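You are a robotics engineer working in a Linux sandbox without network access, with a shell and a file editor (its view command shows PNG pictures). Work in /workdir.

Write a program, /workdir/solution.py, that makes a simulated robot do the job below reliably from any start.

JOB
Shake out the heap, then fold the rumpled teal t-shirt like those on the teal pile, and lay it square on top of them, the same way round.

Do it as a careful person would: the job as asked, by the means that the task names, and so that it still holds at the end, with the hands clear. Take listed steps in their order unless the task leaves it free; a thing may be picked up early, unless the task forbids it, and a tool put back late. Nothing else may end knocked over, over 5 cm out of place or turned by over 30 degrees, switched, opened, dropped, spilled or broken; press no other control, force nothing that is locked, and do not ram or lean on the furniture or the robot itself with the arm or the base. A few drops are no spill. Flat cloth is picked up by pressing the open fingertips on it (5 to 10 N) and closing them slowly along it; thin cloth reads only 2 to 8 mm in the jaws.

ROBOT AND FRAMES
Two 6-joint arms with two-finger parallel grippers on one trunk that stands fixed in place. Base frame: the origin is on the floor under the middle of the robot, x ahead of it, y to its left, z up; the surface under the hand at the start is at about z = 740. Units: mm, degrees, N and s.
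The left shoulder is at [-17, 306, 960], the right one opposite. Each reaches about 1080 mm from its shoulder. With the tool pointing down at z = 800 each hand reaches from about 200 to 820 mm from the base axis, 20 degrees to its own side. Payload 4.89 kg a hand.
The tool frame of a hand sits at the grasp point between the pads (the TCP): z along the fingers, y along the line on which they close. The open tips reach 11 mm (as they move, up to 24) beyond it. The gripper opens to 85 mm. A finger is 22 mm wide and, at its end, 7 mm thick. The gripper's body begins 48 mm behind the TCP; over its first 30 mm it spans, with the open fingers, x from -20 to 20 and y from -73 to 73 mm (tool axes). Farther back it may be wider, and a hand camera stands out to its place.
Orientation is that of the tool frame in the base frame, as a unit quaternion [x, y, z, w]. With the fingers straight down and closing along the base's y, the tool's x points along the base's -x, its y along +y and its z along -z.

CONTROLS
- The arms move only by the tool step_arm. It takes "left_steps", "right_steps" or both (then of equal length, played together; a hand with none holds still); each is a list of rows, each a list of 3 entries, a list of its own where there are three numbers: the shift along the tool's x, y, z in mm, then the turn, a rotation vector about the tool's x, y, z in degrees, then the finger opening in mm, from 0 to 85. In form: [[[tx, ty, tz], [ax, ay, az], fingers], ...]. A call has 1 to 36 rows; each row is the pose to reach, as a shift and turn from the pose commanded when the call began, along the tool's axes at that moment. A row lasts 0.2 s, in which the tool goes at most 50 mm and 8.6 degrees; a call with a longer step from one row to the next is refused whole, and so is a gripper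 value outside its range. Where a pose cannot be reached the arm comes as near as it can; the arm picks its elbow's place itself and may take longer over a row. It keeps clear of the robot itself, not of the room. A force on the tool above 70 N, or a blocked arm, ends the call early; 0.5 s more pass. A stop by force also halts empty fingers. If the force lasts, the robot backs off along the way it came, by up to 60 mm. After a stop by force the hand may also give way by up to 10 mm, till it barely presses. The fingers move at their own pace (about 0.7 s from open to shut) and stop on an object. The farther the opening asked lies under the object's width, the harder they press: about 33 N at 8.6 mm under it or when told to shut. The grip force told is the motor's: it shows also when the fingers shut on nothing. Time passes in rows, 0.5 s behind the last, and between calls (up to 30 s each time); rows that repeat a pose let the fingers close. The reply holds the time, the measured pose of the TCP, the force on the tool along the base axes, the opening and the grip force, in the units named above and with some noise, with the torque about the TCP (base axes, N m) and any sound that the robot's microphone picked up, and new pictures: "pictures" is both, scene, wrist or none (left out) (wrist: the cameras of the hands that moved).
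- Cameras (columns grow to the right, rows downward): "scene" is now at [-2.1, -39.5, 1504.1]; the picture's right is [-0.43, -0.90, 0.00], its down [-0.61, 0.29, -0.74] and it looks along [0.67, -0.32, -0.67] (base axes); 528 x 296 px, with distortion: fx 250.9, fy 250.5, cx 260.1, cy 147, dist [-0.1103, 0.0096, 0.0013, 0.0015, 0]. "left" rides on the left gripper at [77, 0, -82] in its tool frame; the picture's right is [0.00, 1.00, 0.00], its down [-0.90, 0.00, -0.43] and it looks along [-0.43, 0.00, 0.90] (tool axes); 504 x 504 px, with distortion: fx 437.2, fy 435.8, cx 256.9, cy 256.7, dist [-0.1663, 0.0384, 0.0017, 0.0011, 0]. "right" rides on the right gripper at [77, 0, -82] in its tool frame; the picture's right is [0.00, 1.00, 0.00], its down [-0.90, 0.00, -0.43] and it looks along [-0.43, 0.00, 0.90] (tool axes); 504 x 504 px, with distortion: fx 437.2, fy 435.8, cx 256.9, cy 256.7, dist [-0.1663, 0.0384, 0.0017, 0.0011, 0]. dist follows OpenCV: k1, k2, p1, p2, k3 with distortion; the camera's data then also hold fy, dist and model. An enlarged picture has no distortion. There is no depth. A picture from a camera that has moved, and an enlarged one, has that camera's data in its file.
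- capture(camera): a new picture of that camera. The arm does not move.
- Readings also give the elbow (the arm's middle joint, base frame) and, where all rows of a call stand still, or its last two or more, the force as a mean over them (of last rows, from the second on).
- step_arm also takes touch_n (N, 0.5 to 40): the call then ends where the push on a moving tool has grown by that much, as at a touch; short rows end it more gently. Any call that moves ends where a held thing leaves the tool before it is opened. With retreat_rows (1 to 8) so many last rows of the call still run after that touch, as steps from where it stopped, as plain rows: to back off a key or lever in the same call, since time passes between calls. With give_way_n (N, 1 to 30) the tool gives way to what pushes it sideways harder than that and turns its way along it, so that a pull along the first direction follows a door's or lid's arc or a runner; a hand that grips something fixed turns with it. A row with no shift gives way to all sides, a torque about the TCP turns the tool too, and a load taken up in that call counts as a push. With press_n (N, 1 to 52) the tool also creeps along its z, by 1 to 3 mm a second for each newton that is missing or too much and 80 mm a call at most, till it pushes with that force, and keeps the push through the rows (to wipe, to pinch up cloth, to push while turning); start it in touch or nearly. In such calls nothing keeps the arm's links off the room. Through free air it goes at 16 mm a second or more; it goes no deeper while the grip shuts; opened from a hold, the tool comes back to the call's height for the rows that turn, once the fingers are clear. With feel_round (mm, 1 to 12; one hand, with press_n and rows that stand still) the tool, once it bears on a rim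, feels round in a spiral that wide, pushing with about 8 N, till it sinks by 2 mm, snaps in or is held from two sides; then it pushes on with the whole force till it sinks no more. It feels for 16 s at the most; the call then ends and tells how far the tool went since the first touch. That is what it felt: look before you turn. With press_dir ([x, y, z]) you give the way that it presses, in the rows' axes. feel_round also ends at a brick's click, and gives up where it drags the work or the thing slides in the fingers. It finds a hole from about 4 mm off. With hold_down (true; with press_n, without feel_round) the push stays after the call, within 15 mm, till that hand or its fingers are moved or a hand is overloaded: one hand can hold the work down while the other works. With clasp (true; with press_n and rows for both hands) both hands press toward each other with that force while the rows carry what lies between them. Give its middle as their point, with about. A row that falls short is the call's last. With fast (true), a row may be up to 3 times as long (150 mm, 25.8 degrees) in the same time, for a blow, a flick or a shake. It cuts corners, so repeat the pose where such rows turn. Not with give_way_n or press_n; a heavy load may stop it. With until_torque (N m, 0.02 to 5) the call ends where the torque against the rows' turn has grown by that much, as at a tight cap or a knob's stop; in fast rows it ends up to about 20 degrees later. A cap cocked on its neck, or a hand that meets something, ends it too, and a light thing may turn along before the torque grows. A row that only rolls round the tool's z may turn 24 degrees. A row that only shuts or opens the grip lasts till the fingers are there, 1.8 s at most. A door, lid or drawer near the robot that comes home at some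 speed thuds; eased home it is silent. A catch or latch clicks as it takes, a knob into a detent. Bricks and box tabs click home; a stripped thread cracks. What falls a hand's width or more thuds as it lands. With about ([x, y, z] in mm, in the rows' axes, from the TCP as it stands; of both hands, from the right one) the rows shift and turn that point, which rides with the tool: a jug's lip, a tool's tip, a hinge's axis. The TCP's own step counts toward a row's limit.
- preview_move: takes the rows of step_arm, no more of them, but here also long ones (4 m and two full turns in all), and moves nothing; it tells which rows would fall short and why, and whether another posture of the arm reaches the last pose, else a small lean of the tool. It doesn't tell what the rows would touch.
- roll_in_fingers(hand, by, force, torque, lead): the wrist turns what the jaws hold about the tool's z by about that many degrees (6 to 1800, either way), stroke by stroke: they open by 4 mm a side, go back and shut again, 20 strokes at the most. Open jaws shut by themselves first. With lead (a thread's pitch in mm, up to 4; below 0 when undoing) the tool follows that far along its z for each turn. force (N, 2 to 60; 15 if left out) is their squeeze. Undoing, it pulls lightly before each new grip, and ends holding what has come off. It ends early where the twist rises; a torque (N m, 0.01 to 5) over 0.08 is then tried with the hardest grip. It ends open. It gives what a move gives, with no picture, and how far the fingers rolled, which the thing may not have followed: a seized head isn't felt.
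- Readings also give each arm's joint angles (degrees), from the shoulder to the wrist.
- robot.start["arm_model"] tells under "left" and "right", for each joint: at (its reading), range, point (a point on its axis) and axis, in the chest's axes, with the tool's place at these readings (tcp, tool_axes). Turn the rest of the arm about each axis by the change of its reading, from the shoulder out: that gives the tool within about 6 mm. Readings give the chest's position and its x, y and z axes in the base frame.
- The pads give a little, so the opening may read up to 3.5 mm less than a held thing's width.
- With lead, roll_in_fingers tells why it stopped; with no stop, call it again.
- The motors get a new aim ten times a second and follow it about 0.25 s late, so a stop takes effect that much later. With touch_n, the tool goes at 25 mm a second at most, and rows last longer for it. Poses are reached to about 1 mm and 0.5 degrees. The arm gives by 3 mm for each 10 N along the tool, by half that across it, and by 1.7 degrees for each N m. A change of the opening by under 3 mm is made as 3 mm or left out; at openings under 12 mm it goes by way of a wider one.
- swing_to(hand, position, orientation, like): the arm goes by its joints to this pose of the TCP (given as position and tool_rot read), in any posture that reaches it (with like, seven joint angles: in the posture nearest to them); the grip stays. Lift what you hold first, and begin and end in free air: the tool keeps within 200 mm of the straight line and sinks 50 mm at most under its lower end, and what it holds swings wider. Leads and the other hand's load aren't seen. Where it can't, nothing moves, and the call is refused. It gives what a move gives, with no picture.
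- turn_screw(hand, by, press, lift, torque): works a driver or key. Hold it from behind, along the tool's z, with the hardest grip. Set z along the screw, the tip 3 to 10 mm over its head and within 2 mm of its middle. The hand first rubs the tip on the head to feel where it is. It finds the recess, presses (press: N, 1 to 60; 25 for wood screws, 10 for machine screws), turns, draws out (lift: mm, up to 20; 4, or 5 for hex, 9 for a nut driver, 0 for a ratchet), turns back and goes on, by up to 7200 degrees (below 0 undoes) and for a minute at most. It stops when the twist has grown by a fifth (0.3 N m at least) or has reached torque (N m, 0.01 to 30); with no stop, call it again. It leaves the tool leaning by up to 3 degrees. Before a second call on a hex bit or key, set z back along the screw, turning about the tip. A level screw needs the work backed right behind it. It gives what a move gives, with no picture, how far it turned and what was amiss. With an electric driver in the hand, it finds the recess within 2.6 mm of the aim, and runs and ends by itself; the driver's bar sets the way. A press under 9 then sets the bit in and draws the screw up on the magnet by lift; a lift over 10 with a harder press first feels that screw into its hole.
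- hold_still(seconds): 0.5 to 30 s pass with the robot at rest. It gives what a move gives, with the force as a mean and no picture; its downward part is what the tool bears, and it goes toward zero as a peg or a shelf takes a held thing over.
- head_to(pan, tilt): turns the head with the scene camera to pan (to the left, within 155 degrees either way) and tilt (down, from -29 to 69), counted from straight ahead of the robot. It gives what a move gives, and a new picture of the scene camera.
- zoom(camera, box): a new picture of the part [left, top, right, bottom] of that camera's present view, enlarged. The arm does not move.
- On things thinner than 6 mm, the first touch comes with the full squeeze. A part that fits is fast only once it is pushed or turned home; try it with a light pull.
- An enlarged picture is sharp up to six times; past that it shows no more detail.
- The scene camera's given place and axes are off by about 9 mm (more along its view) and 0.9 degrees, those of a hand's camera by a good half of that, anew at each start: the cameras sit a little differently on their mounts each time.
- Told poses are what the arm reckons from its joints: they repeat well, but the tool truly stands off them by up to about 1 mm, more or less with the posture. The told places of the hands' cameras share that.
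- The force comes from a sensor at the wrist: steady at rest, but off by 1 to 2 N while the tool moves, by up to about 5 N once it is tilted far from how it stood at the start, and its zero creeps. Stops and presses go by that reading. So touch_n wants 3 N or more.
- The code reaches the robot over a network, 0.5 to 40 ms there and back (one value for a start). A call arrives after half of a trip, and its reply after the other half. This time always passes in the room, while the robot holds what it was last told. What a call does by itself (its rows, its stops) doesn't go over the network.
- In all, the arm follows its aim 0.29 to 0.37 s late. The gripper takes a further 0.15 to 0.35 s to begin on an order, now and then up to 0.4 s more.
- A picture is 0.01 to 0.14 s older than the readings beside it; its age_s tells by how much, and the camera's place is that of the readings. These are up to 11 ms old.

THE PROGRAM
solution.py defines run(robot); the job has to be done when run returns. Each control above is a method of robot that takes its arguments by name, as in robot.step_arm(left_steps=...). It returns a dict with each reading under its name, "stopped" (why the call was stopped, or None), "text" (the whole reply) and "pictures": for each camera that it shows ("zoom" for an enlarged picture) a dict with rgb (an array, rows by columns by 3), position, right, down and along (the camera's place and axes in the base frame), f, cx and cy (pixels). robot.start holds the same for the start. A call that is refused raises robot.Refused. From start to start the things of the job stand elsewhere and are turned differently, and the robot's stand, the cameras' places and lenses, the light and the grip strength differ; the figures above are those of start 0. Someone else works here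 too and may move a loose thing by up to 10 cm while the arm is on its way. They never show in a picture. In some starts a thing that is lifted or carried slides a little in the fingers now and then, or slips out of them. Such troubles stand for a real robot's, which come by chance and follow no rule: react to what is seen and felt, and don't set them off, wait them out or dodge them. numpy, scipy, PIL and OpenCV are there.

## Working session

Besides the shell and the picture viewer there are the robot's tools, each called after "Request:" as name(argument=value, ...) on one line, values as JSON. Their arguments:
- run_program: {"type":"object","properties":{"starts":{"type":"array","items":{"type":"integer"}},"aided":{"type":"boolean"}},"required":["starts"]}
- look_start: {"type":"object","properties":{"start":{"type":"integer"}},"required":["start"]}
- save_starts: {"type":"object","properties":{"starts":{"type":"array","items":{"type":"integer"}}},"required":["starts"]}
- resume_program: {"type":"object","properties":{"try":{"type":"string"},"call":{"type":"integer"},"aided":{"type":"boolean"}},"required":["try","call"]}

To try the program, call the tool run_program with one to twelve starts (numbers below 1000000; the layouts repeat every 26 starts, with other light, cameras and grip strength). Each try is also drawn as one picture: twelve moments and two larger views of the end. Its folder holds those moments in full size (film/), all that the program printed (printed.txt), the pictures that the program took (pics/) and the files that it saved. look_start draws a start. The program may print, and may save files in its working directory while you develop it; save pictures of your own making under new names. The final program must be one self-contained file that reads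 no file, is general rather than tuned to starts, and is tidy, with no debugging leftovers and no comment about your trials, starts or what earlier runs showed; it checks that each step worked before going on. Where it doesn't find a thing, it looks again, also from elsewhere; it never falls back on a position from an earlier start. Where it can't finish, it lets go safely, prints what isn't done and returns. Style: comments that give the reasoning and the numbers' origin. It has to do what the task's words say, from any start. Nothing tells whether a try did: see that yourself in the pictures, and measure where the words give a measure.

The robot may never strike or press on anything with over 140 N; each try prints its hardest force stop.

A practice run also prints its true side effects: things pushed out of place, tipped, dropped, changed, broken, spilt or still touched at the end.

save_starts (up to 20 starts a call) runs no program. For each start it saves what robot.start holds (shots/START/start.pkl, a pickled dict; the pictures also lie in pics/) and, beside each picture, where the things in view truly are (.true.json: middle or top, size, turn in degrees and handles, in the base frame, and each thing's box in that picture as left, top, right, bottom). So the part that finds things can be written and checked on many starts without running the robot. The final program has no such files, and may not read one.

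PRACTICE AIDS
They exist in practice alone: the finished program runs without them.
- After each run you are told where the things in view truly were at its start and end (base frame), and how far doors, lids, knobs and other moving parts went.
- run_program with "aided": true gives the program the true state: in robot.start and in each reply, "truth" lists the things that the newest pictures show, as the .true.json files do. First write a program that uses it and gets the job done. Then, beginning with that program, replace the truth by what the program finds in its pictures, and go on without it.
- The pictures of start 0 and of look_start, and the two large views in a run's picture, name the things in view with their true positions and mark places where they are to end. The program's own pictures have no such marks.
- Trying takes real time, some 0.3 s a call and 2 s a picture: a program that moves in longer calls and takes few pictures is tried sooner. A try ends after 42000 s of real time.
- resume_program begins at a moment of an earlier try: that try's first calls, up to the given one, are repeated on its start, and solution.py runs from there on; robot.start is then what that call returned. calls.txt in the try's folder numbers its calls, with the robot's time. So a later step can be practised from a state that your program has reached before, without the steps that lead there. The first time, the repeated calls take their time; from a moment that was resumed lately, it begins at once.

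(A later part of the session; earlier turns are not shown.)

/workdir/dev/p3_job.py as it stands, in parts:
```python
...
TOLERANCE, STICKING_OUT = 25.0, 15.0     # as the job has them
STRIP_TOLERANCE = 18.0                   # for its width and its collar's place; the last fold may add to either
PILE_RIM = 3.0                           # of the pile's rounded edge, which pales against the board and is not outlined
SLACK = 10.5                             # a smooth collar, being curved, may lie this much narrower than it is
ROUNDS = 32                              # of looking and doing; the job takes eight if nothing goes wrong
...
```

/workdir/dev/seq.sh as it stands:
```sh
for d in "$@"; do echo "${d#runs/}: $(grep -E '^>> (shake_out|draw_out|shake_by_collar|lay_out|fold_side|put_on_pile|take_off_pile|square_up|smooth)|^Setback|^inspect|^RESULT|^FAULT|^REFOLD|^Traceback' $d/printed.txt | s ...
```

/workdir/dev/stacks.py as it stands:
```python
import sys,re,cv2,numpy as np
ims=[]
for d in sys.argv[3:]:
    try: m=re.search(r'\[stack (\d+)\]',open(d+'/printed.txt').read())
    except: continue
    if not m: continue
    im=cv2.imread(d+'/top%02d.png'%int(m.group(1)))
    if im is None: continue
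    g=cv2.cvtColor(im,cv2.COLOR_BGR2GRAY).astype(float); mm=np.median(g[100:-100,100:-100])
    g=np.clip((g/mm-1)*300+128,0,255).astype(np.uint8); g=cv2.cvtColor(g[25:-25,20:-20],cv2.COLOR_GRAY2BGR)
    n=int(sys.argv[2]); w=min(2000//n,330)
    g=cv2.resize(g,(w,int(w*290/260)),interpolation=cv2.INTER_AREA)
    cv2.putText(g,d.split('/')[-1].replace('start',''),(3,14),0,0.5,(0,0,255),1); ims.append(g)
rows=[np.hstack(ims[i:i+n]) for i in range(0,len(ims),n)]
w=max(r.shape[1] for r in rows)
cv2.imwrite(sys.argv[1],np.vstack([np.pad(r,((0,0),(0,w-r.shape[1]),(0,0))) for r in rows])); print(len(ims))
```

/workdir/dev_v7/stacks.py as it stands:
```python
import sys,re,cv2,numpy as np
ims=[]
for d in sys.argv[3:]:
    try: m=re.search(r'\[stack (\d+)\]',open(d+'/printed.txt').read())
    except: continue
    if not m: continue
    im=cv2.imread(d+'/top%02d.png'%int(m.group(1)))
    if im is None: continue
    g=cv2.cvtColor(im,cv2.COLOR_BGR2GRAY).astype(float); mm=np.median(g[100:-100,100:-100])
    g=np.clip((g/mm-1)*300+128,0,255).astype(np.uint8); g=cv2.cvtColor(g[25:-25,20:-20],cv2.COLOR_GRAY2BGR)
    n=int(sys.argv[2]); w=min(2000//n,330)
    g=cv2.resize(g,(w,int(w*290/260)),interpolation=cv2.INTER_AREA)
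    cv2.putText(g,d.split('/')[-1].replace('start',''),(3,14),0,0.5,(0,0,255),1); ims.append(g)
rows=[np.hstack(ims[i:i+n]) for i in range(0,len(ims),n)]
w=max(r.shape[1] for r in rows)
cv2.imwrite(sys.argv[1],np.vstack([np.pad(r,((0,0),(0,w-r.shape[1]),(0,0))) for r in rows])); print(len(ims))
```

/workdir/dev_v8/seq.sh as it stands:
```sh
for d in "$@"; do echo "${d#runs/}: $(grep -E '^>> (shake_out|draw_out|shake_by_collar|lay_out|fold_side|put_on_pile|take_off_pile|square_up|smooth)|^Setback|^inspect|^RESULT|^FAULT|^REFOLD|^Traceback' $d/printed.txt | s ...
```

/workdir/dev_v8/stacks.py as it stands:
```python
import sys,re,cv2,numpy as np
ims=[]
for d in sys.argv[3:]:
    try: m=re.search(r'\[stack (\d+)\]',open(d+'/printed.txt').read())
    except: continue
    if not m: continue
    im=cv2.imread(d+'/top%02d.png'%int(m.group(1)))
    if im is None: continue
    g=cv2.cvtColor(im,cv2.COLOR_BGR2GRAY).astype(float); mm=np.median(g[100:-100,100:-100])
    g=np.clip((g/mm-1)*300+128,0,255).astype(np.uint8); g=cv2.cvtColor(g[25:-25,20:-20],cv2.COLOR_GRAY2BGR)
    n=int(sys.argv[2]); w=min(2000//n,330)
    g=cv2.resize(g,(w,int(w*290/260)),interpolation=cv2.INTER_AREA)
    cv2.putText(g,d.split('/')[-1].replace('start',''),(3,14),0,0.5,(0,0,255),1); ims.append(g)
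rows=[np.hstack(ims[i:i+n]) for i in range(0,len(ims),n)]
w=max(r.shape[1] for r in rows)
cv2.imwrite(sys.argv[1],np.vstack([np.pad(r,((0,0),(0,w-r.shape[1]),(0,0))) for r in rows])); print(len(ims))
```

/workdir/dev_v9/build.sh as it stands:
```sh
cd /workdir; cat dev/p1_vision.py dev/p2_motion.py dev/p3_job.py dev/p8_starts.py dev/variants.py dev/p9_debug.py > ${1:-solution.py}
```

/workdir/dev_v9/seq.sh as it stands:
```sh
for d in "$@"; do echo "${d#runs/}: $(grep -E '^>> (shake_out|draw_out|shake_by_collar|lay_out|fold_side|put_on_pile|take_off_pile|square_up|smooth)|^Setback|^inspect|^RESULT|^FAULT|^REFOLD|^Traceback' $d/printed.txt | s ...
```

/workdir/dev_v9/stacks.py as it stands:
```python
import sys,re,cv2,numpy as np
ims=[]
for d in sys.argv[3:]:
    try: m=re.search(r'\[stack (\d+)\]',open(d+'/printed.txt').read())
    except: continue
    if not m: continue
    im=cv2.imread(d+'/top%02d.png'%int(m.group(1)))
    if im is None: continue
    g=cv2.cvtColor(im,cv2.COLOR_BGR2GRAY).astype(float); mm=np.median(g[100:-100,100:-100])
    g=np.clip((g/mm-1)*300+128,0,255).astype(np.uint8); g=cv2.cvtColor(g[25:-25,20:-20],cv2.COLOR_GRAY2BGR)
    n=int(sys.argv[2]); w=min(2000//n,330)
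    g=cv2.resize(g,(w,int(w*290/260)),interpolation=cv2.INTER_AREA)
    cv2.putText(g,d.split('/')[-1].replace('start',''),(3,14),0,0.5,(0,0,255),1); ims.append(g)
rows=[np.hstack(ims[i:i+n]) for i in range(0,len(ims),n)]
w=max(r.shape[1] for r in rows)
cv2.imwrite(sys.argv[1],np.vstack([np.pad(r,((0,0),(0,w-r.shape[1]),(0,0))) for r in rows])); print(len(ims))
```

```bash
cd /workdir; sed -n 341,660p dev/p3*.py
```

```text
    def misses(self, corner):
        return sum(np.linalg.norm(corner['place'] - place) < 25 for place in self.missed)

    def choose_corners(self, shape):
        """Two sharp corners that the hands reach, or None: toward the aims, else on opposite sides.

        Sharp ones are cuffs or hem corners rather than the round ends of folds.
        """
        def worth(pair):                 # in mm
            a, b = (corner['place'] for corner in pair)
            flaws = sum(4 * max(0, corner['tip'] - 124) + 60 * self.misses(corner) for corner in pair)
            if self.aims is None:
                return np.linalg.norm(a - b) + abs(wrap(pair[0]['inward'] - pair[1]['inward'])) / 2 - flaws
            return -2 * min(np.linalg.norm(np.subtract(way, self.aims), axis=1).sum() for way in ((a, b), (b, a))) - flaws

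        corners = shape.corners(130 if self.aims is None else 150)       # a corner that was let go may have curled
        pairs = [(a, b) for a in corners for b in corners if np.linalg.norm(a['place'] - b['place']) > 130 and uncrossed(a['place'], b['place'])]
        for pair in sorted(pairs, key=worth, reverse=True)[:4]:
            poses = dict(zip(HANDS, map(self.corner_pose, HANDS, pair)))
            if all(poses.values()) and self.arms.keep_apart([{hand: pose.raised(130) for hand, pose in poses.items()}, poses] + self.way_up(poses)):
                return dict(zip(HANDS, pair))
        return None

    def way_up(self, poses):
        """From the table to the shaking place; first a little toward the lane, which eases the left arm at the end of its reach."""
        rise = {hand: pose.but(xy=pose.tip[:2] + 75 * unit(bearing([400, self.lane] - pose.tip[:2])), z=TABLE + 130) for hand, pose in poses.items()}
        return [rise, self.pair(*SHAKE_AT, min(np.linalg.norm(poses['left'].tip - poses['right'].tip), CUFF_SPAN), 90)]

    def draw_out(self, shape):
        """Where two hands find no hold, one takes the sharpest corner and draws the shirt out along the lane."""
        for corner in sorted(shape.corners(175), key=lambda corner: corner['angle'] + 30 * self.misses(corner)):
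            hand = 'left' if corner['place'][1] > 0 else 'right'
            if self.corner_pose(hand, corner):
                self.stand_clear()
                self.take_corners({hand: corner})
                self.trail(hand)
                return self.find_shirt()
        raise Setback('no corner of the shirt is in reach')

    def shake_and_lay(self, span, way):
        """Two quick beats at the shaking place, then down onto the table by that way."""
        x, z = SHAKE_AT
        beats = [self.pair(x + dx, z + dz, span, 90) for dx, dz in ((0, 0), (-55, 35), (45, -35), (-55, 35), (45, -35), (0, 0), (0, 0))]
        self.arms.play({hand: [beat[hand] for beat in beats] for hand in HANDS}, fast=True)
        self.check_hold(HANDS)
        self.shaken, self.laid_out, self.near_pile = True, False, False
        self.follow([self.pair(x, z, span, 90) for x, z in way])
        self.let_go(HANDS, CORNER_JAW)
        return self.survey([way[-1][0] - 190, self.lane])

    def shake_out(self, shape, way=LAY_AWAY):
        """Lifts the shirt by two corners, pulls it taut between them, shakes it and lays it down by that way."""
        arms, corners = self.arms, self.choose_corners(shape)
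        if not corners:
            return self.draw_out(shape)
        self.take_corners(corners)
        self.follow(self.way_up(arms.pose))
        for _ in range(3):               # apart till the cloth pulls; a fold that slips open can feel like that too
            self.follow([self.pair(*SHAKE_AT, CUFF_SPAN + 30, 90)], stride=10, touch_n=3)
            if not arms.reply['stopped'] or arms.reply['right_ft_force'][1] - arms.reply['left_ft_force'][1] > 3:
                break
        span = arms.span() - (14 if arms.reply['stopped'] else 0)        # a stop comes 0.25 s late, at 50 mm a second
        shape = self.shake_and_lay(span, way)
        # What hangs lowest is always a cuff or a hem corner. Should another shake be needed, it takes
        # that and the corner that hung lowest before; so the corners change, and no twist builds up.
        keep = min(HANDS, key=lambda hand: corners[hand]['place'][0])
        self.aims = self.pair(*way[-1], span)[keep].tip[:2], HUNG_LOWEST
        return shape

    def shake_by_collar(self, shape, frame):
        """Undoes a fold that has gone wrong: just beside the collar the hands hold no flap."""
        w = COLLAR_TIPS / 2 + 4
        self.take(shape, {hand: self.pinch_pose(hand, frame.at(-24, SIDE[hand] * w), [bearing(frame.along) - 90 * SIDE[hand]], CORNER_JAW)
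                          for hand in HANDS}, 5, firm=True)
        span = self.arms.span()
        self.follow([self.pair(*SHAKE_AT, span, 90)])
        shape = self.shake_and_lay(span, LAY_NEAR)
        self.aims = CUFFS_ASIDE
        return shape

    def lay_out(self, shape, hem):
        """Lifts the shirt by its hem and lays it down toward the robot, face up."""
        ends = np.array([corner['place'] for corner in hem])
        frame = Frame(ends.mean(axis=0), leftward(ends[1] - ends[0]))
        # The face comes up if the left hand takes the corner that is left when the face is seen.
        if len(shape.print) > 1000:
            facing = 1
        elif frame.of(shape.outline)[:, 0].max() > SHIRT_LENGTH - 40:
            facing = -1
        else:                            # the collar may lie over the print: no telling yet
            facing = 1 if abs(bearing(frame.along)) < 90 else -1
        w = np.linalg.norm(ends[1] - ends[0]) / 2 - 36                   # a pinch at the very corner tucks it in
        # Where the arms would have to cross for that, the shirt is first laid out face down, then turned.
        hem_near = abs(bearing(frame.along)) < 45
        for way in (facing,) if hem_near else (facing, -facing):
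            spots = {hand: frame.at(17, way * SIDE[hand] * w) for hand in HANDS}
            poses = {hand: self.pinch_pose(hand, xy, [bearing(way * frame.along)], HEM_JAW) for hand, xy in spots.items()}
            if uncrossed(*spots.values()) and all(poses.values()) and self.arms.keep_apart(
                    [{hand: pose.raised(HOVER) for hand, pose in poses.items()}, poses, self.pair(*LAY_TOWARD[0], 2 * w)]):
                self.take(shape, poses, 3)
                self.follow([self.pair(x, z, self.arms.span()) for x, z in LAY_TOWARD])
                self.let_go(HANDS, HEM_JAW)
                self.laid_out = True
                return self.survey([500, self.lane])
        # Shaken by its right side, it comes to lie across, with the hem where the hands may change over.
        right_cuff, left_cuff = (frame.at((ARMPIT + SHIRT_LENGTH) / 2, side * CUFF_SPAN / 2) for side in (-1, 1))
        self.aims = right_cuff, frame.at(0, -SHIRT_WIDTH / 2) if hem_near else left_cuff
        return self.shake_out(shape, LAY_NEAR if hem_near else LAY_AWAY)

    # ---- folding

    def fold_side(self, shirt, side):
        """Turns one side under: the hands take the line of the fold at the hem and at the shoulder."""
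        frame, first = shirt.frame, shirt.reach[-side] > OPEN_SIDE
        half = self.pile.width / 2
        if first:
            at_hem = at_shoulder = half - FIRST_INSET
        else:                            # within bounds, or the collar would not stay in the middle
            at_hem, at_shoulder = (np.clip(2 * half - SECOND_INSET - shirt.edge(-side, s), half - 12, half + 2) for s in (0, shirt.length))
        near, far = HANDS[::side]        # each arm keeps to its own side of the other
        spots = {near: frame.at(shirt.end(-1, side * at_hem) + FROM_HEM, side * at_hem),
                 far: frame.at(shirt.end(1, side * at_shoulder) - FROM_SHOULDER, side * at_shoulder)}
        jaws = {near: HEM_JAW, far: SHOULDER_JAW}
        self.take(shirt.shape, {hand: self.pinch_pose(hand, xy, [bearing(frame.along)], jaws[hand]) for hand, xy in spots.items()}, 3)
        start = dict(self.arms.pose)
        inward, (across, up) = -side * frame.across, FIRST_LIFT if first else SECOND_LIFT
        apart = {near: -STRETCH / 2 * frame.along, far: STRETCH / 2 * frame.along}

        def at(way, height):
            return {hand: reaching(hand, pose.but(xy=pose.tip[:2] + apart[hand] + way * across * inward, z=TABLE + max(height * up, 7)))
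                    for hand, pose in start.items()}

        # Inward as much as up, so that the rest of the shirt is not pulled along.
        self.follow([at(0.5, 0.5), at(1, 1)], stride=40)
        # Down till the sleeve touches, then back at a slope that lays it flat.
        self.follow([at(0.97, 0.77), at(0.45, 0.35), at(0, 0)], stride=25)
        self.sweep_off({hand: pose.but(jaw=20) for hand, pose in at(-35 / across, 0).items()})
        return self.survey(frame.at(shirt.length / 2, 15 * side * first), 6 if first else 10)

    def on_pile_at(self, s, height, spread, toe=LEAST_TOE_IN, jaw=0.0):
        """Both hands side by side over the pile, their cameras outward, their fingers pointing inward by toe."""
        frame = self.pile.frame
        # Within 250 mm of the right arm's first axis the left camera meets that shoulder; a degree of lean gains 2.3 mm.
        lean = np.clip((275 - np.linalg.norm(frame.at(s, 0) - SHOULDER['right'][:2])) / 2.3, 0, 34)
        z = self.pile_top + height + jaw / 2 * np.sin(np.radians(lean))  # one finger then hangs lower
        return {hand: reaching(hand, Pose([*frame.at(s, SIDE[hand] * spread), z], bearing(frame.along) - 90 * SIDE[hand],
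                                          -SIDE[hand] * toe * frame.across - lean * frame.along, jaw)) for hand in HANDS}

    def put_on_pile(self, strip):
        """Makes the last fold in the air and draws the shirt onto the pile, fold first."""
        try:                             # someone may have moved the pile meanwhile
            self.pile = self.measure_pile([self.look_down_on_pile()], self.pile.frame.origin)
        except Setback:
            self.find_pile()
        frame, length = strip.frame, self.pile.length
        poses = {hand: Pose([*frame.at(strip.length / 2 - length, SIDE[hand] * STRIP_SPREAD), TABLE], bearing(frame.along) - 90 * SIDE[hand], jaw=STRIP_JAW)
                 for hand in HANDS}
        self.arms.move({hand: pose.but(xy=pose.tip[:2] + 40 * SIDE[hand] * frame.across, z=TABLE + 200) for hand, pose in poses.items()})
        self.take(strip.shape, poses, 8, firm=True)
        start = dict(self.arms.pose)
        spread, hang = self.arms.span() / 2, length - STRIP_JAW / 2      # the pinch has gathered the rest
        # Up and toward the collar, which stays where it is while the hem half swings in under.
        lifted = {hand: pose.but(xy=pose.tip[:2] + 0.7 * hang * frame.along, z=TABLE + hang, lean=-SIDE[hand] * TOE_IN * frame.across)
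                  for hand, pose in start.items()}
        self.follow([lifted, {hand: pose.raised(25) for hand, pose in lifted.items()}])
        self.near_pile = True
        end = length / 2 - hang - 3      # the rounded fold ends short of where it is let go
        stages = [self.on_pile_at(end + way * hang, height * hang, spread, TOE_IN) for way, height in DRAW]
        self.follow(stages[:1])
        self.follow(stages[1:] + [self.on_pile_at(end, PACKET, spread)], stride=30)
        self.on_pile = True
        self.sweep_off(self.on_pile_at(end - 25, PACKET, spread, jaw=30))

    # ---- checking the result

    def look_at_stack(self):
        """The outline of the pile with the shirt on it, whose edges are some 8 mm under the shirt's top."""
        found = shapes([self.look_down_on_pile()], around(self.pile.frame.origin, 220), self.pile_top + PACKET - 8)
        if not found:
            raise Setback('the pile is not in view')
        return min(found, key=lambda shape: np.linalg.norm(shape.middle - self.pile.frame.origin))

    def excess(self, stack):
        """How far the stack stands out beyond the pile: rows (fold, right) and (collar, left)."""
        now, then = self.pile.frame.of(stack.outline), self.pile.frame.of(self.pile.shape.outline)
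        return np.array([then.min(axis=0) - now.min(axis=0), now.max(axis=0) - then.max(axis=0)]) - PILE_RIM

    def square_up(self, stack):
        """Nudges in the shoulders, which widen in the air. A push of over 25 mm would raise a crease."""
        p = self.pile.frame.of(stack.outline)
        stages = [{}, {}, {}, {}, {}, {}]
        for hand in HANDS:
            s, w = p[np.argmax(SIDE[hand] * p[:, 1])] * [1, SIDE[hand]]
            # The fingers are 22 mm wide; most of a push springs back.
            push = np.clip(2.5 * (w - self.pile.width / 2 - 4), -5, 25)
            for stage, (beside, height) in zip(stages, ((35, 150), (35, 14), (15, 14), (11 - push, 14), (35, 14), (35, 150))):
                stage[hand] = self.on_pile_at(np.clip(s, -40, 65), height, w + beside, 20, 30)[hand]
        self.arms.move({hand: [stage[hand] for stage in stages] for hand in HANDS})

    def smooth(self, stack, by, middle):
        """Pulls out a pleat that runs down from the collar: the fingertips press on both shoulders and part."""
        s = self.pile.frame.of(collar_of(stack, self.pile.frame))[0] - 42    # both open fingertips then stand on cloth

        def at(hand, height, out=0):
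            return self.on_pile_at(s, height, STRIP_SPREAD + 4 + SIDE[hand] * middle + out, jaw=CORNER_JAW)[hand]

        self.arms.move({hand: [at(hand, 150, 30), at(hand, PACKET + 25), at(hand, PACKET)] for hand in HANDS})
        self.arms.play({hand: [at(hand, PACKET, out) for out in np.r_[np.zeros(6), np.linspace(0, by / 2, 6)]] for hand in HANDS}, press_n=SMOOTH_FORCE)
        self.arms.move({hand: [at(hand, PACKET + 25, by / 2), at(hand, 150, 30)] for hand in HANDS})

    def tidy(self):
        """Squares the shirt up and smooths it as far as it needs that; returns the stack as it then lies."""
        stack = self.look_at_stack()
        sides = self.excess(stack)[:, 1]
        if max(sides.sum(), sides.max()) > TOLERANCE / 2 and sides.max() < TOLERANCE + 8:    # a nudge gains 8 mm at best
            self.square_up(stack)
            stack = self.look_at_stack()
        for _ in range(2):
            pleat, middle = find_pleat(stack, self.pile.frame)
            room = TOLERANCE - self.excess(stack)[:, 1].sum()
            if pleat < SLACK or pleat / 2 > room:    # up to half of the pleat comes out as width
                break
            self.smooth(stack, pleat, middle)
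            stack = self.look_at_stack()
        return stack

    def inspect(self, stack):
        """What is amiss with the stack, or None."""
        excess, frame = self.excess(stack), self.pile.frame
        if not stack.whole or np.abs(excess).max() > TOLERANCE:
            return 'the shirt lies off the edges of the pile'
        if np.abs(excess.sum(axis=0)).max() > TOLERANCE:
            return 'the shirt is not the size of the others'
        if Oblong(stack, frame.along).overhang > STICKING_OUT:
            return 'something sticks out'
        if abs(frame.of(collar_of(stack, frame))[1]) > TOLERANCE or len(stack.print) < 1000:
            return 'the collar does not show in the middle'
        if find_pleat(stack, frame)[0] > 2 * SLACK:
            return 'the shirt is not smooth'
        return None

    def take_off_pile(self):
        """Takes the shirt by its fold back to the lane, and lays it there as it lay on the pile."""
        length = self.pile.length
        s = STRIP_JAW / 2 - length / 2 + 8           # both fingertips over the pile's top, where they can't grip it
        self.arms.move(self.on_pile_at(s, 150, STRIP_SPREAD + 40, jaw=STRIP_JAW))
        self.on_pile = False
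        self.pinch(self.on_pile_at(s, 0, STRIP_SPREAD, jaw=STRIP_JAW - 10), PACKET, least=0.5, firm=False)
        span = self.arms.span()
        self.follow([self.on_pile_at(s + 0.6 * length, length + 20, span / 2)]
                    + [self.pair(x, z, span, 90) for x, z in ((650, length + 40), (650, length - 40), (440, 40), (420, PACKET - 6))])
        self.let_go(HANDS, 40)
        self.near_pile = False
        return self.survey([510, self.lane], 15)

    # ---- the whole job

    def choose_step(self, shape):
        """The step that the shirt needs next, and what that step works from."""
        if not self.shaken:
            return self.shake_out, shape

        def fresh(step, times):          # a step that has not helped so many times in a row makes way for another
            return self.tried[-times:] != [step.__name__] * times

        shirt = Spread(shape)
        # Beyond these bounds a hand would not reach the hem or the far shoulder, or a sleeve would meet the pile.
        if self.laid_out and shirt.straight and 240 < shirt.frame.origin[0] < 340 and abs(shape.middle[1] - self.lane) < 70:
            strip = Oblong(shape, shirt.frame.along)
            flaw = max(abs(strip.width - self.pile.width), abs(strip.frame.of(shirt.frame.at(shirt.length, 0))[1]))
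            if flaw < STRIP_TOLERANCE and strip.overhang < STICKING_OUT and fresh(self.put_on_pile, 3):
                return self.put_on_pile, strip
            # A flap narrower than the jaws' opening can't be turned under.
            if sum(shirt.reach.values()) > self.pile.width + SHOULDER_JAW and fresh(self.fold_side, 4):
                return self.fold_side, shirt, max((1, -1), key=lambda side: min(shirt.reach[side], OPEN_SIDE))
        hem, collar = find_hem(shape), find_collar(shape)
        # Just laid out face up and yet too short: the hem is rolled, and stays so while it is held.
        rolled = collar and not shirt.straight and self.tried[-1] == 'lay_out'
        if hem and not rolled and fresh(self.lay_out, 4):
            return self.lay_out, shape, hem
        if rolled or (shirt.straight and min(shirt.reach.values()) > SHIRT_WIDTH / 2 + 15):      # or both sleeves show
            self.aims = CUFFS_ASIDE
        elif collar and shirt.straight and 'shake_by_collar' not in self.tried[-3:]:
            return self.shake_by_collar, shape, collar
        return (self.shake_out if fresh(self.shake_out, 5) else self.draw_out), shape

    def do(self):
        """Returns None when the job is done, else what is amiss."""
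        shape, amiss, redone = None, 'the shirt is not folded', 0
        for _ in range(ROUNDS):
            try:
                if self.fingertips is None:
                    self.calibrate_hands()
                elif self.pile is None:
                    self.find_pile()
                elif not self.on_pile:
                    step, *arguments = self.choose_step(shape or self.find_shirt())
                    self.tried.append(step.__name__)
                    shape = step(*arguments)
                else:
                    amiss = self.inspect(self.tidy())
                    if amiss is None or redone == 2:
                        break
                    print('Again, since %s.' % amiss)
                    redone, amiss = redone + 1, 'the shirt is not on the pile'
                    shape = self.take_off_pile()
            except (Setback, self.robot.Refused) as setback:
                print('Setback: %s.' % setback)
                shape = None
                self.settle()
        self.settle()
        return amiss

    def settle(self):
        """Gets the hands empty and clear, whatever has happened."""
        for gently in (True, True, False):
            try:
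                return self.put_down(gently)
            except (Setback, self.robot.Refused) as setback:
                print('Setback while letting go: %s.' % setback)
```

```bash
cd /workdir; python3 - <<'E'
import re
p='dev/p3_job.py'; s=open(p).read()
s=s.replace("STRIP_TOLERANCE = 18.0                   # for its width and its collar's place; the last fold may add to either\n",
"STRIP_TOLERANCE = 18.0                   # for its width and its collar's place; the last fold may add to either\nWIDENING = 4.0                           # the least that the strip's folds roll outward while it hangs\n")
s=s.replace("flaw = max(abs(strip.width - self.pile.width),","flaw = max(abs(strip.width + WIDENING - self.pile.width),")
open(p,'w').write(s)
E
sh dev/build.sh; python3 dev/mock.py solution.py 3 2>&1 | tail -5; cat dev/p9_debug.py | head -120; cat dev/p8_starts.py | cut -c1-200 | head -20
```

```text
                                                                                                    
                                                                                                    
                                                                                                    
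                                                                                                    
                                                                                                    


# ================= practice layer (not in the final program)
import time, pickle, traceback
T0 = time.time()
V, NV, JOB, FIRED, WHERE = {}, [0], [None], set(), []
np.set_printoptions(precision=1, suppress=True, linewidth=200)
class Enough(BaseException): pass
def note(*a):
    print(*[round(float(x), 1) if isinstance(x, (float, np.floating)) else x for x in a])
def state(job, tag):
    r = job.arms.reply
    print('[%s] real %d t %.0f' % (tag, time.time() - T0, r['t']), *['%s z%.1f F%.1f o%.1f g%.0f' % (h[0].upper(), r[h + '_position'][2], r[h + '_ft_force'][2], r[h + '_opening'], r[h + '_grasp_force']) for h in HANDS])
def truth(job, r=None):
    for t in (r or job.arms.reply).get('truth', []):
        if t['name'] == 'teal t-shirt':
            print('    truth', {k: (np.array(v, int).tolist() if k in ('own_corners', 'corners', 'neck', 'centre') else v) for k, v in t.items() if k not in ('name', 'box')})
def piles(job, r=None, tag=''):
    print('    piles', tag, [(t['centre'], t.get('yaw')) for t in (r or job.arms.reply).get('truth', []) if t['name'] != 'teal t-shirt'])
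def debug_view(job, shape, xy, z=None, half=(270, 290)):
    NV[0] += 1
    cams = [job.hand_camera(h) for h in HANDS if h in job.arms.reply['pictures']]
    xs = np.arange(xy[0] + half[0], xy[0] - half[0], -1.); ys = np.arange(xy[1] + half[1], xy[1] - half[1], -1.)
    Y, X = np.meshgrid(ys, xs); G = np.dstack([X, Y, np.full_like(X, z or TABLE + 3)])
    im = np.zeros(G.shape, np.uint8); best = np.zeros(X.shape)
    for c in cams:
        u, v = c.pixels(G); st = 1 / np.linalg.norm(G - c.place, axis=2)
        use = (u > 0) & (u < 503) & (v > 0) & (v < c.rows) & (st > best)
        im[use] = cv2.remap(c.rgb, u, v, cv2.INTER_LINEAR)[use]; best[use] = st[use]
    im = cv2.convertScaleAbs(im[:, :, ::-1], alpha=1.4)
    if shape is not None:
        for p in shape.outline[::4]:
            cv2.circle(im, (int(round(ys[0] - p[1])), int(round(xs[0] - p[0]))), 0, (0, 255, 255))
        pickle.dump((shape.outline, shape.print, shape.whole, shape.cut), open('shape%02d.pkl' % NV[0], 'wb'))
    if z and z > 770:
        for p in job.pile.shape.outline[::4]:
            cv2.circle(im, (int(round(ys[0] - p[1])), int(round(xs[0] - p[0]))), 0, (0, 0, 255))
    cv2.imwrite('top%02d.png' % NV[0], im)
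def debug_scene(job, p=None, R=100):
    NV[0] += 1
    if p is None:
        p = np.mean([job.arms.pose[h].tip for h in HANDS], axis=0); p[2] = max(760, p[2] - 100)
    c = Camera(dict(position=[-4, 0, 1492], right=[0, -1, 0], down=[-.766, 0, -.643], along=[.643, 0, -.766], f=251, cx=260, cy=147, rgb=np.zeros((296, 528, 3)), dist=[-.11, .01, 0, 0, 0]))
    u, v = [float(x) for x in c.pixels(np.asarray(p, float))]
    H = int(R * .7); u = np.clip(u, R, 528 - R); v = np.clip(v, H, 296 - H)
    r = job.robot.zoom(camera='scene', box=[int(u - R), int(v - H), int(u + R), int(v + H)])
    cv2.imwrite('side%02d.png' % NV[0], r['pictures']['zoom']['rgb'][:, :, ::-1])
    return r
def wrap_method(name, before=None, after=None):
    inner = getattr(Job, name)
    def outer(job, *a, **k):
        if job.arms.reply['t'] > V.get('cap', 420) and name != 'put_down': raise Enough()
        if name == 'take_off_pile' and V.get('noredo'): raise Enough()
        WHERE.append([name, 0])
        try:
            if before: before(job, *a, **k)
            r = inner(job, *a, **k)
            if after:
                r2 = after(job, r, *a, **k)
                if r2 is not None: r = r2
            return r
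        finally:
            WHERE.pop()
    outer.__name__ = name
    setattr(Job, name, outer)
def after_survey(job, shape, xy, z=3):
    debug_view(job, shape, (shape.outline.min(0) + shape.outline.max(0)) / 2, TABLE + z); state(job, 'survey %d' % NV[0]); truth(job)
    sp = Spread(shape)
    if hasattr(sp, 'reach'):
        q = sp.frame.of(shape.outline)
        prof = lambda sd: np.array([(sd * q[np.abs(q[:, 0] - s) < 4, 1]).max() if (np.abs(q[:, 0] - s) < 4).any() else 0 for s in (20, 100, 200, 270, 330, 375)]).round()
        note('    spread', sp.straight, sp.length, sp.frame.origin, bearing(sp.frame.along), 'L', prof(1), 'R', prof(-1), 'hem', bool(find_hem(shape)))
    else: note('    not spread; hem', bool(find_hem(shape)), 'area', shape.area)
def after_stack(job, shape):
    debug_view(job, shape, job.pile.frame.origin, job.pile_top + PACKET - 8, (170, 150)); state(job, 'stack %d' % NV[0]); truth(job); piles(job)
    note('    excess', job.excess(shape).ravel(), 'overhang', Oblong(shape, job.pile.frame.along).overhang, 'collar', job.pile.frame.of(collar_of(shape, job.pile.frame)), 'print', len(shape.print), 'pleat', *find_pleat(shape, job.pile.frame))
def after_pile(job, pile, *a):
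    note('pile', pile.frame.origin, bearing(pile.frame.along), pile.width, pile.length, 'top', job.pile_top, 'print', len(pile.shape.print)); piles(job)
def before_follow(job, stages, **k):
    owner = [w for w in WHERE[:-1] if w[0] in STEPS][-1]; owner[1] += 1
    COUNT[owner[0]] = COUNT.get(owner[0], 0) + (owner[1] == 1)
    key = (owner[0], COUNT[owner[0]], owner[1])
    for fault in V.get('faults', ()):
        if fault[:3] == key and fault not in FIRED:
            FIRED.add(fault); hands, part = fault[3:]
            n = int(len(stages) * part)
            if n: job.arms.move({h: [s[h] for s in stages[:n]] for h in stages[0]})
            del stages[:n]
            print('FAULT', fault)
            job.arms.move({h: [job.arms.pose[h].but(jaw=j) for j in (30, 30, 30, 30, 30, 0, 0, 0, 0)] for h in hands})
            state(job, 'fault'); debug_scene(job, R=130)
            job.check_hold(HANDS)
def after_follow(job, r, stages, **k):
    owner = [w for w in WHERE[:-1] if w[0] in STEPS][-1]
    if owner[0] == 'put_on_pile' and owner[1] >= 2 and V.get('watch', True):
        piles(job, debug_scene(job), 'follow %d' % owner[1])
def after_inspect(job, r, stack):
    note('inspect', r)
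    if V.get('redo') and 'redo' not in FIRED:
        FIRED.add('redo'); return 'of a test'
def after_shift(shape, cam, xy, z, hide, reach=20, inner=shift_of):
    r = inner(shape, cam, xy, z, hide, reach); note('    shift', xy.round(), r[0], 100 * r[1]); return r
shift_of = after_shift
COUNT = {}
def keep_apart_logged(arms, stages, inner=Arms.keep_apart):
    r = inner(arms, stages)
    if not r: note('    NOT APART', *[stages[1][h].v for h in HANDS])
    return r
Arms.keep_apart = keep_apart_logged
STEPS = ('shake_out', 'shake_and_lay', 'draw_out', 'trail', 'shake_by_collar', 'lay_out', 'fold_side', 'put_on_pile', 'take_off_pile', 'square_up', 'smooth', 'find_shirt', 'put_down')
for name in STEPS:
    wrap_method(name, before=lambda job, *a, name=name: note('>>', name, 't', job.arms.reply['t'], *[x for x in a if isinstance(x, int)]))
wrap_method('survey', after=after_survey)
wrap_method('look_at_stack', after=after_stack)
wrap_method('measure_pile', after=after_pile)
wrap_method('pinch', after=lambda job, r, *a, **k: state(job, 'pinched'))
wrap_method('follow', before_follow, after_follow)
wrap_method('inspect', after=after_inspect)
def follow_looking(job, stages, inner=Job.follow, **k):
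    if WHERE and WHERE[-1][0] == 'fold_side' and k.get('stride') == 40:

HEAPS = [[752.0, -382.0], [669.0, -367.0], [672.0, -384.0], [696.0, -459.0], [746.0, -452.0], [709.0, -354.0], [724.0, -357.0], [651.0, -469.0], [732.0, -418.0], [751.0, -403.0], [761.0, -390.0], [732
```

```bash
cd /workdir; grep -n WIDENING solution.py; python3 dev/mock.py solution.py 3 2>&1 | grep -v '^ *$' | tail -8 | cut -c1-160; ls runs | tail -5
```

```text
613:WIDENING = 4.0                           # the least that the strip's folds roll outward while it hangs
1177:            flaw = max(abs(strip.width + WIDENING - self.pile.width), abs(strip.frame.of(shirt.frame.at(shirt.length, 0))[1]))
[pinched] real 1 t 104 L z773.0 F0.0 o4.0 g30 R z773.0 F0.0 o4.0 g30
[stack 6] real 1 t 117 L z1024.0 F0.0 o24.0 g30 R z1142.5 F0.0 o24.0 g30
    piles  []
    excess [-10.6  -9.  -10.6  -9.9] overhang 0.6 collar [106.4  -0.2] print 3060 pleat 0 -0.2
inspect None
>> put_down t 116.8 True
RESULT None
[end] real 1 t 121 L z1074.0 F0.0 o85.0 g30 R z1124.0 F0.0 o85.0 g30
029_start200
029_start201
029_start202
029_start203
029_start204
```

Request:
run_program(starts=[200,205,206,208,209,210,211,212,213,215,227,233], aided=true)

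```text
start 200: the program ran to its end; ended at 167 s after 61 calls; force stops 0; side effects: none; picture: runs/030_start200/film.png
truly, at the start (base frame, mm): teal t-shirt middle [739.0, -353.0, 772.0], its own corners (two of the hem, then the upper outer ends) [[665.0, -325.0, 741.0], [735.0, -347.0, 741.0], [745.0, -463.0, 741.0], [721.0, -260.0, 741.0]], the middle of its top edge [807.0, -408.0, 745.0], 21% lying open; folded teal t-shirt middle [401.0, -341.0, 777.0], turned -105.0 degrees; folded teal t-shirt middle [397.0, -349.0, 756.0], turned -108.0 degrees; shirt board middle [399.0, -345.0, 743.0], turned -107.0 degrees
truly, at the end (base frame, mm): teal t-shirt middle [385.0, -342.0, 802.0], its own corners (two of the hem, then the upper outer ends) [[490.0, -339.0, 794.0], [467.0, -398.0, 801.0], [410.0, -349.0, 815.0], [405.0, -341.0, 810.0]], the middle of its top edge [488.0, -376.0, 789.0], 26% lying open; folded teal t-shirt middle [401.0, -341.0, 777.0], turned -105.0 degrees; folded teal t-shirt middle [397.0, -349.0, 756.0], turned -108.0 degrees; shirt board middle [399.0, -345.0, 743.0], turned -107.0 degrees

start 205: the program ran to its end; ended at 169 s after 60 calls; force stops 0; side effects: none; picture: runs/030_start205/film.png
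truly, at the start (base frame, mm): teal t-shirt middle [725.0, -441.0, 772.0], its own corners (two of the hem, then the upper outer ends) [[649.0, -465.0, 741.0], [717.0, -440.0, 741.0], [796.0, -525.0, 741.0], [653.0, -380.0, 741.0]], the middle of its top edge [812.0, -444.0, 745.0], 21% lying open; folded teal t-shirt middle [429.0, -313.0, 777.0], turned -94.0 degrees; folded teal t-shirt middle [427.0, -325.0, 756.0], turned -97.0 degrees; shirt board middle [427.0, -318.0, 743.0], turned -95.0 degrees
truly, at the end (base frame, mm): teal t-shirt middle [416.0, -313.0, 801.0], its own corners (two of the hem, then the upper outer ends) [[513.0, -275.0, 799.0], [508.0, -342.0, 798.0], [460.0, -276.0, 801.0], [427.0, -330.0, 795.0]], the middle of its top edge [530.0, -329.0, 790.0], 28% lying open; folded teal t-shirt middle [429.0, -313.0, 777.0], turned -94.0 degrees; folded teal t-shirt middle [427.0, -325.0, 756.0], turned -97.0 degrees; shirt board middle [427.0, -318.0, 743.0], turned -95.0 degrees

start 206: the program ran to its end; ended at 165 s after 60 calls; force stops 0; side effects: none; picture: runs/030_start206/film.png
truly, at the start (base frame, mm): teal t-shirt middle [688.0, -358.0, 772.0], its own corners (two of the hem, then the upper outer ends) [[610.0, -372.0, 741.0], [681.0, -355.0, 741.0], [749.0, -449.0, 741.0], [624.0, -288.0, 741.0]], the middle of its top edge [774.0, -370.0, 745.0], 20% lying open; folded teal t-shirt middle [419.0, -280.0, 777.0], turned -102.0 degrees; folded teal t-shirt middle [415.0, -292.0, 756.0], turned -104.0 degrees; shirt board middle [416.0, -285.0, 743.0], turned -103.0 degrees
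truly, at the end (base frame, mm): teal t-shirt middle [404.0, -274.0, 801.0], its own corners (two of the hem, then the upper outer ends) [[497.0, -276.0, 798.0], [487.0, -321.0, 799.0], [466.0, -260.0, 803.0], [426.0, -307.0, 809.0]], the middle of its top edge [515.0, -288.0, 791.0], 28% lying open; folded teal t-shirt middle [419.0, -280.0, 777.0], turned -102.0 degrees; folded teal t-shirt middle [415.0, -292.0, 756.0], turned -104.0 degrees; shirt board middle [416.0, -285.0, 743.0], turned -103.0 degrees

start 208: the program ran to its end; ended at 168 s after 61 calls; force stops 0; side effects: none; picture: runs/030_start208/film.png
truly, at the start (base frame, mm): teal t-shirt middle [752.0, -382.0, 772.0], its own corners (two of the hem, then the upper outer ends) [[673.0, -377.0, 741.0], [746.0, -378.0, 741.0], [789.0, -486.0, 741.0], [707.0, -299.0, 741.0]], the middle of its top edge [833.0, -415.0, 745.0], 20% lying open; folded teal t-shirt middle [401.0, -273.0, 777.0], turned -85.0 degrees; folded teal t-shirt middle [403.0, -279.0, 756.0], turned -88.0 degrees; shirt board middle [400.0, -278.0, 743.0], turned -87.0 degrees
truly, at the end (base frame, mm): teal t-shirt middle [387.0, -272.0, 802.0], its own corners (two of the hem, then the upper outer ends) [[474.0, -245.0, 798.0], [482.0, -268.0, 806.0], [407.0, -269.0, 804.0], [391.0, -245.0, 813.0]], the middle of its top edge [498.0, -264.0, 798.0], 27% lying open; folded teal t-shirt middle [401.0, -273.0, 777.0], turned -85.0 degrees; folded teal t-shirt middle [403.0, -279.0, 756.0], turned -88.0 degrees; shirt board middle [400.0, -278.0, 743.0], turned -87.0 degrees

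start 209: the program ran to its end; ended at 166 s after 63 calls; force stops 0; side effects: none; picture: runs/030_start209/film.png
truly, at the start (base frame, mm): teal t-shirt middle [669.0, -367.0, 772.0], its own corners (two of the hem, then the upper outer ends) [[590.0, -372.0, 741.0], [662.0, -363.0, 741.0], [719.0, -465.0, 741.0], [613.0, -290.0, 741.0]], the middle of its top edge [753.0, -389.0, 745.0], 21% lying open; folded teal t-shirt middle [423.0, -274.0, 777.0], turned -110.0 degrees; folded teal t-shirt middle [418.0, -279.0, 756.0], turned -113.0 degrees; shirt board middle [420.0, -278.0, 743.0], turned -111.0 degrees
truly, at the end (base frame, mm): teal t-shirt middle [410.0, -271.0, 802.0], its own corners (two of the hem, then the upper outer ends) [[514.0, -275.0, 796.0], [489.0, -333.0, 797.0], [459.0, -250.0, 801.0], [424.0, -275.0, 801.0]], the middle of its top edge [520.0, -302.0, 789.0], 26% lying open; folded teal t-shirt middle [423.0, -274.0, 777.0], turned -110.0 degrees; folded teal t-shirt middle [418.0, -279.0, 756.0], turned -113.0 degrees; shirt board middle [420.0, -278.0, 743.0], turned -111.0 degrees

start 210: the program ran to its end; ended at 168 s after 61 calls; force stops 0; side effects: none; picture: runs/030_start210/film.png
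truly, at the start (base frame, mm): teal t-shirt middle [672.0, -384.0, 772.0], its own corners (two of the hem, then the upper outer ends) [[593.0, -375.0, 741.0], [665.0, -380.0, 741.0], [703.0, -490.0, 741.0], [631.0, -299.0, 741.0]], the middle of its top edge [750.0, -422.0, 745.0], 21% lying open; folded teal t-shirt middle [413.0, -309.0, 777.0], turned -83.0 degrees; folded teal t-shirt middle [415.0, -313.0, 756.0], turned -86.0 degrees; shirt board middle [412.0, -314.0, 743.0], turned -85.0 degrees
truly, at the end (base frame, mm): teal t-shirt middle [402.0, -312.0, 802.0], its own corners (two of the hem, then the upper outer ends) [[490.0, -291.0, 797.0], [495.0, -337.0, 797.0], [424.0, -274.0, 814.0], [451.0, -346.0, 804.0]], the middle of its top edge [514.0, -295.0, 789.0], 26% lying open; folded teal t-shirt middle [413.0, -309.0, 777.0], turned -83.0 degrees; folded teal t-shirt middle [415.0, -313.0, 756.0], turned -86.0 degrees; shirt board middle [412.0, -314.0, 743.0], turned -85.0 degrees

start 211: the program ran to its end; ended at 156 s after 59 calls; force stops 0; side effects: none; picture: runs/030_start211/film.png
truly, at the start (base frame, mm): teal t-shirt middle [696.0, -459.0, 772.0], its own corners (two of the hem, then the upper outer ends) [[621.0, -433.0, 741.0], [691.0, -453.0, 741.0], [705.0, -568.0, 741.0], [674.0, -367.0, 741.0]], the middle of its top edge [766.0, -511.0, 745.0], 21% lying open; folded teal t-shirt middle [427.0, -343.0, 777.0], turned -87.0 degrees; folded teal t-shirt middle [428.0, -350.0, 756.0], turned -90.0 degrees; shirt board middle [426.0, -348.0, 743.0], turned -88.0 degrees
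truly, at the end (base frame, mm): teal t-shirt middle [414.0, -345.0, 800.0], its own corners (two of the hem, then the upper outer ends) [[513.0, -318.0, 800.0], [514.0, -373.0, 798.0], [478.0, -326.0, 807.0], [426.0, -370.0, 796.0]], the middle of its top edge [524.0, -335.0, 796.0], 27% lying open; folded teal t-shirt middle [427.0, -343.0, 777.0], turned -87.0 degrees; folded teal t-shirt middle [428.0, -350.0, 756.0], turned -90.0 degrees; shirt board middle [426.0, -348.0, 743.0], turned -88.0 degrees

start 212: the program ran to its end; ended at 167 s after 61 calls; force stops 0; side effects: none; picture: runs/030_start212/film.png
truly, at the start (base frame, mm): teal t-shirt middle [746.0, -452.0, 772.0], its own corners (two of the hem, then the upper outer ends) [[672.0, -424.0, 741.0], [742.0, -446.0, 741.0], [752.0, -562.0, 741.0], [727.0, -359.0, 741.0]], the middle of its top edge [814.0, -506.0, 745.0], 21% lying open; folded teal t-shirt middle [397.0, -330.0, 777.0], turned -90.0 degrees; folded teal t-shirt middle [396.0, -340.0, 756.0], turned -93.0 degrees; shirt board middle [396.0, -335.0, 743.0], turned -92.0 degrees
truly, at the end (base frame, mm): teal t-shirt middle [386.0, -331.0, 804.0], its own corners (two of the hem, then the upper outer ends) [[479.0, -304.0, 803.0], [478.0, -354.0, 804.0], [429.0, -305.0, 806.0], [407.0, -360.0, 805.0]], the middle of its top edge [496.0, -331.0, 790.0], 26% lying open; folded teal t-shirt middle [397.0, -330.0, 777.0], turned -90.0 degrees; folded teal t-shirt middle [396.0, -340.0, 756.0], turned -93.0 degrees; shirt board middle [396.0, -335.0, 743.0], turned -92.0 degrees

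start 213: the program ran to its end; ended at 159 s after 60 calls; force stops 0; side effects: none; picture: runs/030_start213/film.png
truly, at the start (base frame, mm): teal t-shirt middle [709.0, -354.0, 772.0], its own corners (two of the hem, then the upper outer ends) [[635.0, -382.0, 741.0], [702.0, -353.0, 741.0], [785.0, -434.0, 741.0], [634.0, -297.0, 741.0]], the middle of its top edge [796.0, -352.0, 745.0], 20% lying open; folded teal t-shirt middle [417.0, -354.0, 777.0], turned -100.0 degrees; folded teal t-shirt middle [414.0, -366.0, 756.0], turned -103.0 degrees; shirt board middle [415.0, -358.0, 743.0], turned -101.0 degrees
truly, at the end (base frame, mm): teal t-shirt middle [400.0, -356.0, 801.0], its own corners (two of the hem, then the upper outer ends) [[497.0, -354.0, 795.0], [477.0, -437.0, 796.0], [433.0, -307.0, 801.0], [416.0, -403.0, 799.0]], the middle of its top edge [514.0, -373.0, 789.0], 27% lying open; folded teal t-shirt middle [417.0, -354.0, 777.0], turned -100.0 degrees; folded teal t-shirt middle [414.0, -366.0, 756.0], turned -103.0 degrees; shirt board middle [415.0, -358.0, 743.0], turned -101.0 degrees

start 215: the program ran to its end; ended at 158 s after 59 calls; force stops 0; side effects: none; picture: runs/030_start215/film.png
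truly, at the start (base frame, mm): teal t-shirt middle [651.0, -469.0, 772.0], its own corners (two of the hem, then the upper outer ends) [[572.0, -476.0, 741.0], [644.0, -465.0, 741.0], [703.0, -566.0, 741.0], [593.0, -394.0, 741.0]], the middle of its top edge [735.0, -489.0, 745.0], 21% lying open; folded teal t-shirt middle [372.0, -327.0, 777.0], turned -96.0 degrees; folded teal t-shirt middle [369.0, -341.0, 756.0], turned -99.0 degrees; shirt board middle [370.0, -332.0, 743.0], turned -97.0 degrees
truly, at the end (base frame, mm): teal t-shirt middle [359.0, -328.0, 801.0], its own corners (two of the hem, then the upper outer ends) [[462.0, -327.0, 796.0], [454.0, -372.0, 800.0], [394.0, -305.0, 801.0], [387.0, -310.0, 803.0]], the middle of its top edge [470.0, -336.0, 796.0], 24% lying open; folded teal t-shirt middle [372.0, -327.0, 777.0], turned -96.0 degrees; folded teal t-shirt middle [369.0, -341.0, 756.0], turned -99.0 degrees; shirt board middle [370.0, -332.0, 743.0], turned -97.0 degrees

start 227: the program ran to its end; ended at 159 s after 60 calls; force stops 0; side effects: none; picture: runs/030_start227/film.png
truly, at the start (base frame, mm): teal t-shirt middle [683.0, -470.0, 772.0], its own corners (two of the hem, then the upper outer ends) [[608.0, -495.0, 741.0], [676.0, -469.0, 741.0], [757.0, -553.0, 741.0], [610.0, -410.0, 741.0]], the middle of its top edge [770.0, -471.0, 745.0], 21% lying open; folded teal t-shirt middle [413.0, -359.0, 777.0], turned -95.0 degrees; folded teal t-shirt middle [411.0, -373.0, 756.0], turned -98.0 degrees; shirt board middle [411.0, -364.0, 743.0], turned -97.0 degrees
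truly, at the end (base frame, mm): teal t-shirt middle [398.0, -357.0, 802.0], its own corners (two of the hem, then the upper outer ends) [[499.0, -338.0, 798.0], [495.0, -418.0, 798.0], [409.0, -374.0, 800.0], [396.0, -338.0, 812.0]], the middle of its top edge [508.0, -371.0, 794.0], 27% lying open; folded teal t-shirt middle [413.0, -359.0, 777.0], turned -95.0 degrees; folded teal t-shirt middle [411.0, -373.0, 756.0], turned -98.0 degrees; shirt board middle [411.0, -364.0, 743.0], turned -97.0 degrees

start 233: the program ran to its end; ended at 161 s after 59 calls; force stops 0; side effects: none; picture: runs/030_start233/film.png
truly, at the start (base frame, mm): teal t-shirt middle [670.0, -466.0, 772.0], its own corners (two of the hem, then the upper outer ends) [[591.0, -455.0, 741.0], [664.0, -461.0, 741.0], [700.0, -572.0, 741.0], [630.0, -380.0, 741.0]], the middle of its top edge [748.0, -503.0, 745.0], 20% lying open; folded teal t-shirt middle [393.0, -358.0, 777.0], turned -73.0 degrees; folded teal t-shirt middle [395.0, -361.0, 756.0], turned -76.0 degrees; shirt board middle [393.0, -363.0, 743.0], turned -75.0 degrees
truly, at the end (base frame, mm): teal t-shirt middle [381.0, -363.0, 802.0], its own corners (two of the hem, then the upper outer ends) [[475.0, -303.0, 792.0], [473.0, -362.0, 803.0], [404.0, -312.0, 803.0], [401.0, -372.0, 799.0]], the middle of its top edge [488.0, -331.0, 791.0], 27% lying open; folded teal t-shirt middle [393.0, -358.0, 777.0], turned -73.0 degrees; folded teal t-shirt middle [395.0, -361.0, 756.0], turned -76.0 degrees; shirt board middle [393.0, -363.0, 743.0], turned -75.0 degrees
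```

```bash
cd /workdir; sh dev/seq.sh runs/030_* 2>&1 | cut -c1-170; python3 dev/judge.py runs/030_* 2>&1 | cut -c1-200; grep -h -E 'REPINCH|NOT APART|Setback|RESULT' runs/030_*/printed.txt | cut -c1-150
```

```text
030_start200: S L F F P ok RESULT None 
030_start205: S L F F P ok RESULT None 
030_start206: S L F F P ok RESULT None 
030_start208: S L F F P ok RESULT None 
030_start209: S L F F P ok RESULT None 
030_start210: S L F F P ok RESULT None 
030_start211: S L F F P ok RESULT None 
030_start212: S L F F P ok RESULT None 
030_start213: S L F F P ok RESULT None 
030_start215: S L F F P ok RESULT None 
030_start227: S L F F P ok RESULT None 
030_start233: S L F F P ok RESULT None 
200 FL [90. 78.] FR [ 90. -95.] NL [-106.   81.] NR [-115.  -80.] w 173/161 neck [ 93. -11.] top 830 | strip [182. 176. 169. 166. 168. 168.] neck -2 collar -2 print 2 | stack [166. 171. 177. 181. 182.
205 FL [ 65. 108.] FR [ 93. -96.] NL [-111.   79.] NR [-108.  -79.] w 204/158 neck [102.  -9.] top 823 | strip [174. 168. 167. 169. 174. 178.] neck -1 collar 2 print 3 | stack [162. 174. 186. 199. 187
206 FL [ 86. 100.] FR [ 94. -78.] NL [-113.   84.] NR [-110.  -83.] w 178/167 neck [96. 12.] top 822 | strip [183. 173. 171. 173. 176. 176.] neck -3 collar -1 print 7 | stack [170. 177. 185. 193. 191.
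208 FL [ 77. 104.] FR [ 97. -87.] NL [-115.   75.] NR [-106.  -84.] w 190/159 neck [97.  1.] top 829 | strip [174. 173. 175. 171. 173. 170.] neck -0 collar -3 print -1 | stack [171. 178. 184. 187. 188
209 FL [85. 92.] FR [ 95. -92.] NL [-103.   83.] NR [-106.  -90.] w 184/172 neck [101.   7.] top 829 | strip [182. 177. 176. 168. 173. 172.] neck 2 collar 3 print 1 | stack [165. 167. 173. 177. 182.] 
210 FL [91. 89.] FR [ 99. -82.] NL [-114.   69.] NR [-109.  -76.] w 170/146 neck [102.   2.] top 824 | strip [174. 172. 169. 164. 168. 169.] neck -1 collar 1 print 8 | stack [159. 164. 173. 179. 179.]
211 FL [84. 98.] FR [  71. -108.] NL [-107.   88.] NR [-110.  -74.] w 206/162 neck [97.  3.] top 822 | strip [177. 173. 169. 169. 171. 167.] neck -1 collar -1 print 13 | stack [167. 176. 183. 194. 189
212 FL [88. 92.] FR [ 88. -94.] NL [-109.   67.] NR [-104.  -86.] w 186/153 neck [99. -1.] top 831 | strip [167. 163. 166. 166. 173. 177.] neck 11 collar 10 print 8 | stack [163. 166. 170. 177. 183.] 
213 FL [96. 78.] FR [ 93. -86.] NL [-106.   77.] NR [-112.  -85.] w 164/162 neck [99. -2.] top 823 | strip [187. 179. 171. 164. 168. 167.] neck -3 collar -3 print 6 | stack [165. 176. 182. 191. 173.] 
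215 FL [93. 81.] FR [ 93. -88.] NL [-109.   71.] NR [-103.  -83.] w 169/154 neck [98.  1.] top 824 | strip [171. 167. 161. 155. 158. 161.] neck 2 collar 3 print 4 | stack [157. 160. 167. 170. 172.] [1
227 FL [93. 85.] FR [ 96. -82.] NL [-105.   88.] NR [-106.  -84.] w 167/172 neck [96. -4.] top 829 | strip [189. 184. 178. 173. 173. 168.] neck -4 collar -5 print -2 | stack [174. 172. 176. 176. 176.]
233 FL [97. 86.] FR [ 92. -90.] NL [-103.   82.] NR [-110.  -83.] w 176/165 neck [99. -2.] top 822 | strip [187. 176. 168. 167. 168. 171.] neck 1 collar 3 print 8 | stack [167. 171. 174. 181. 184.] [1
RESULT None
RESULT None
RESULT None
RESULT None
RESULT None
RESULT None
RESULT None
RESULT None
RESULT None
RESULT None
RESULT None
RESULT None
```

```bash
cd /workdir; python3 dev/stacks.py view/a.png 4 runs/030_* && echo ok
```

```text
12
ok
```

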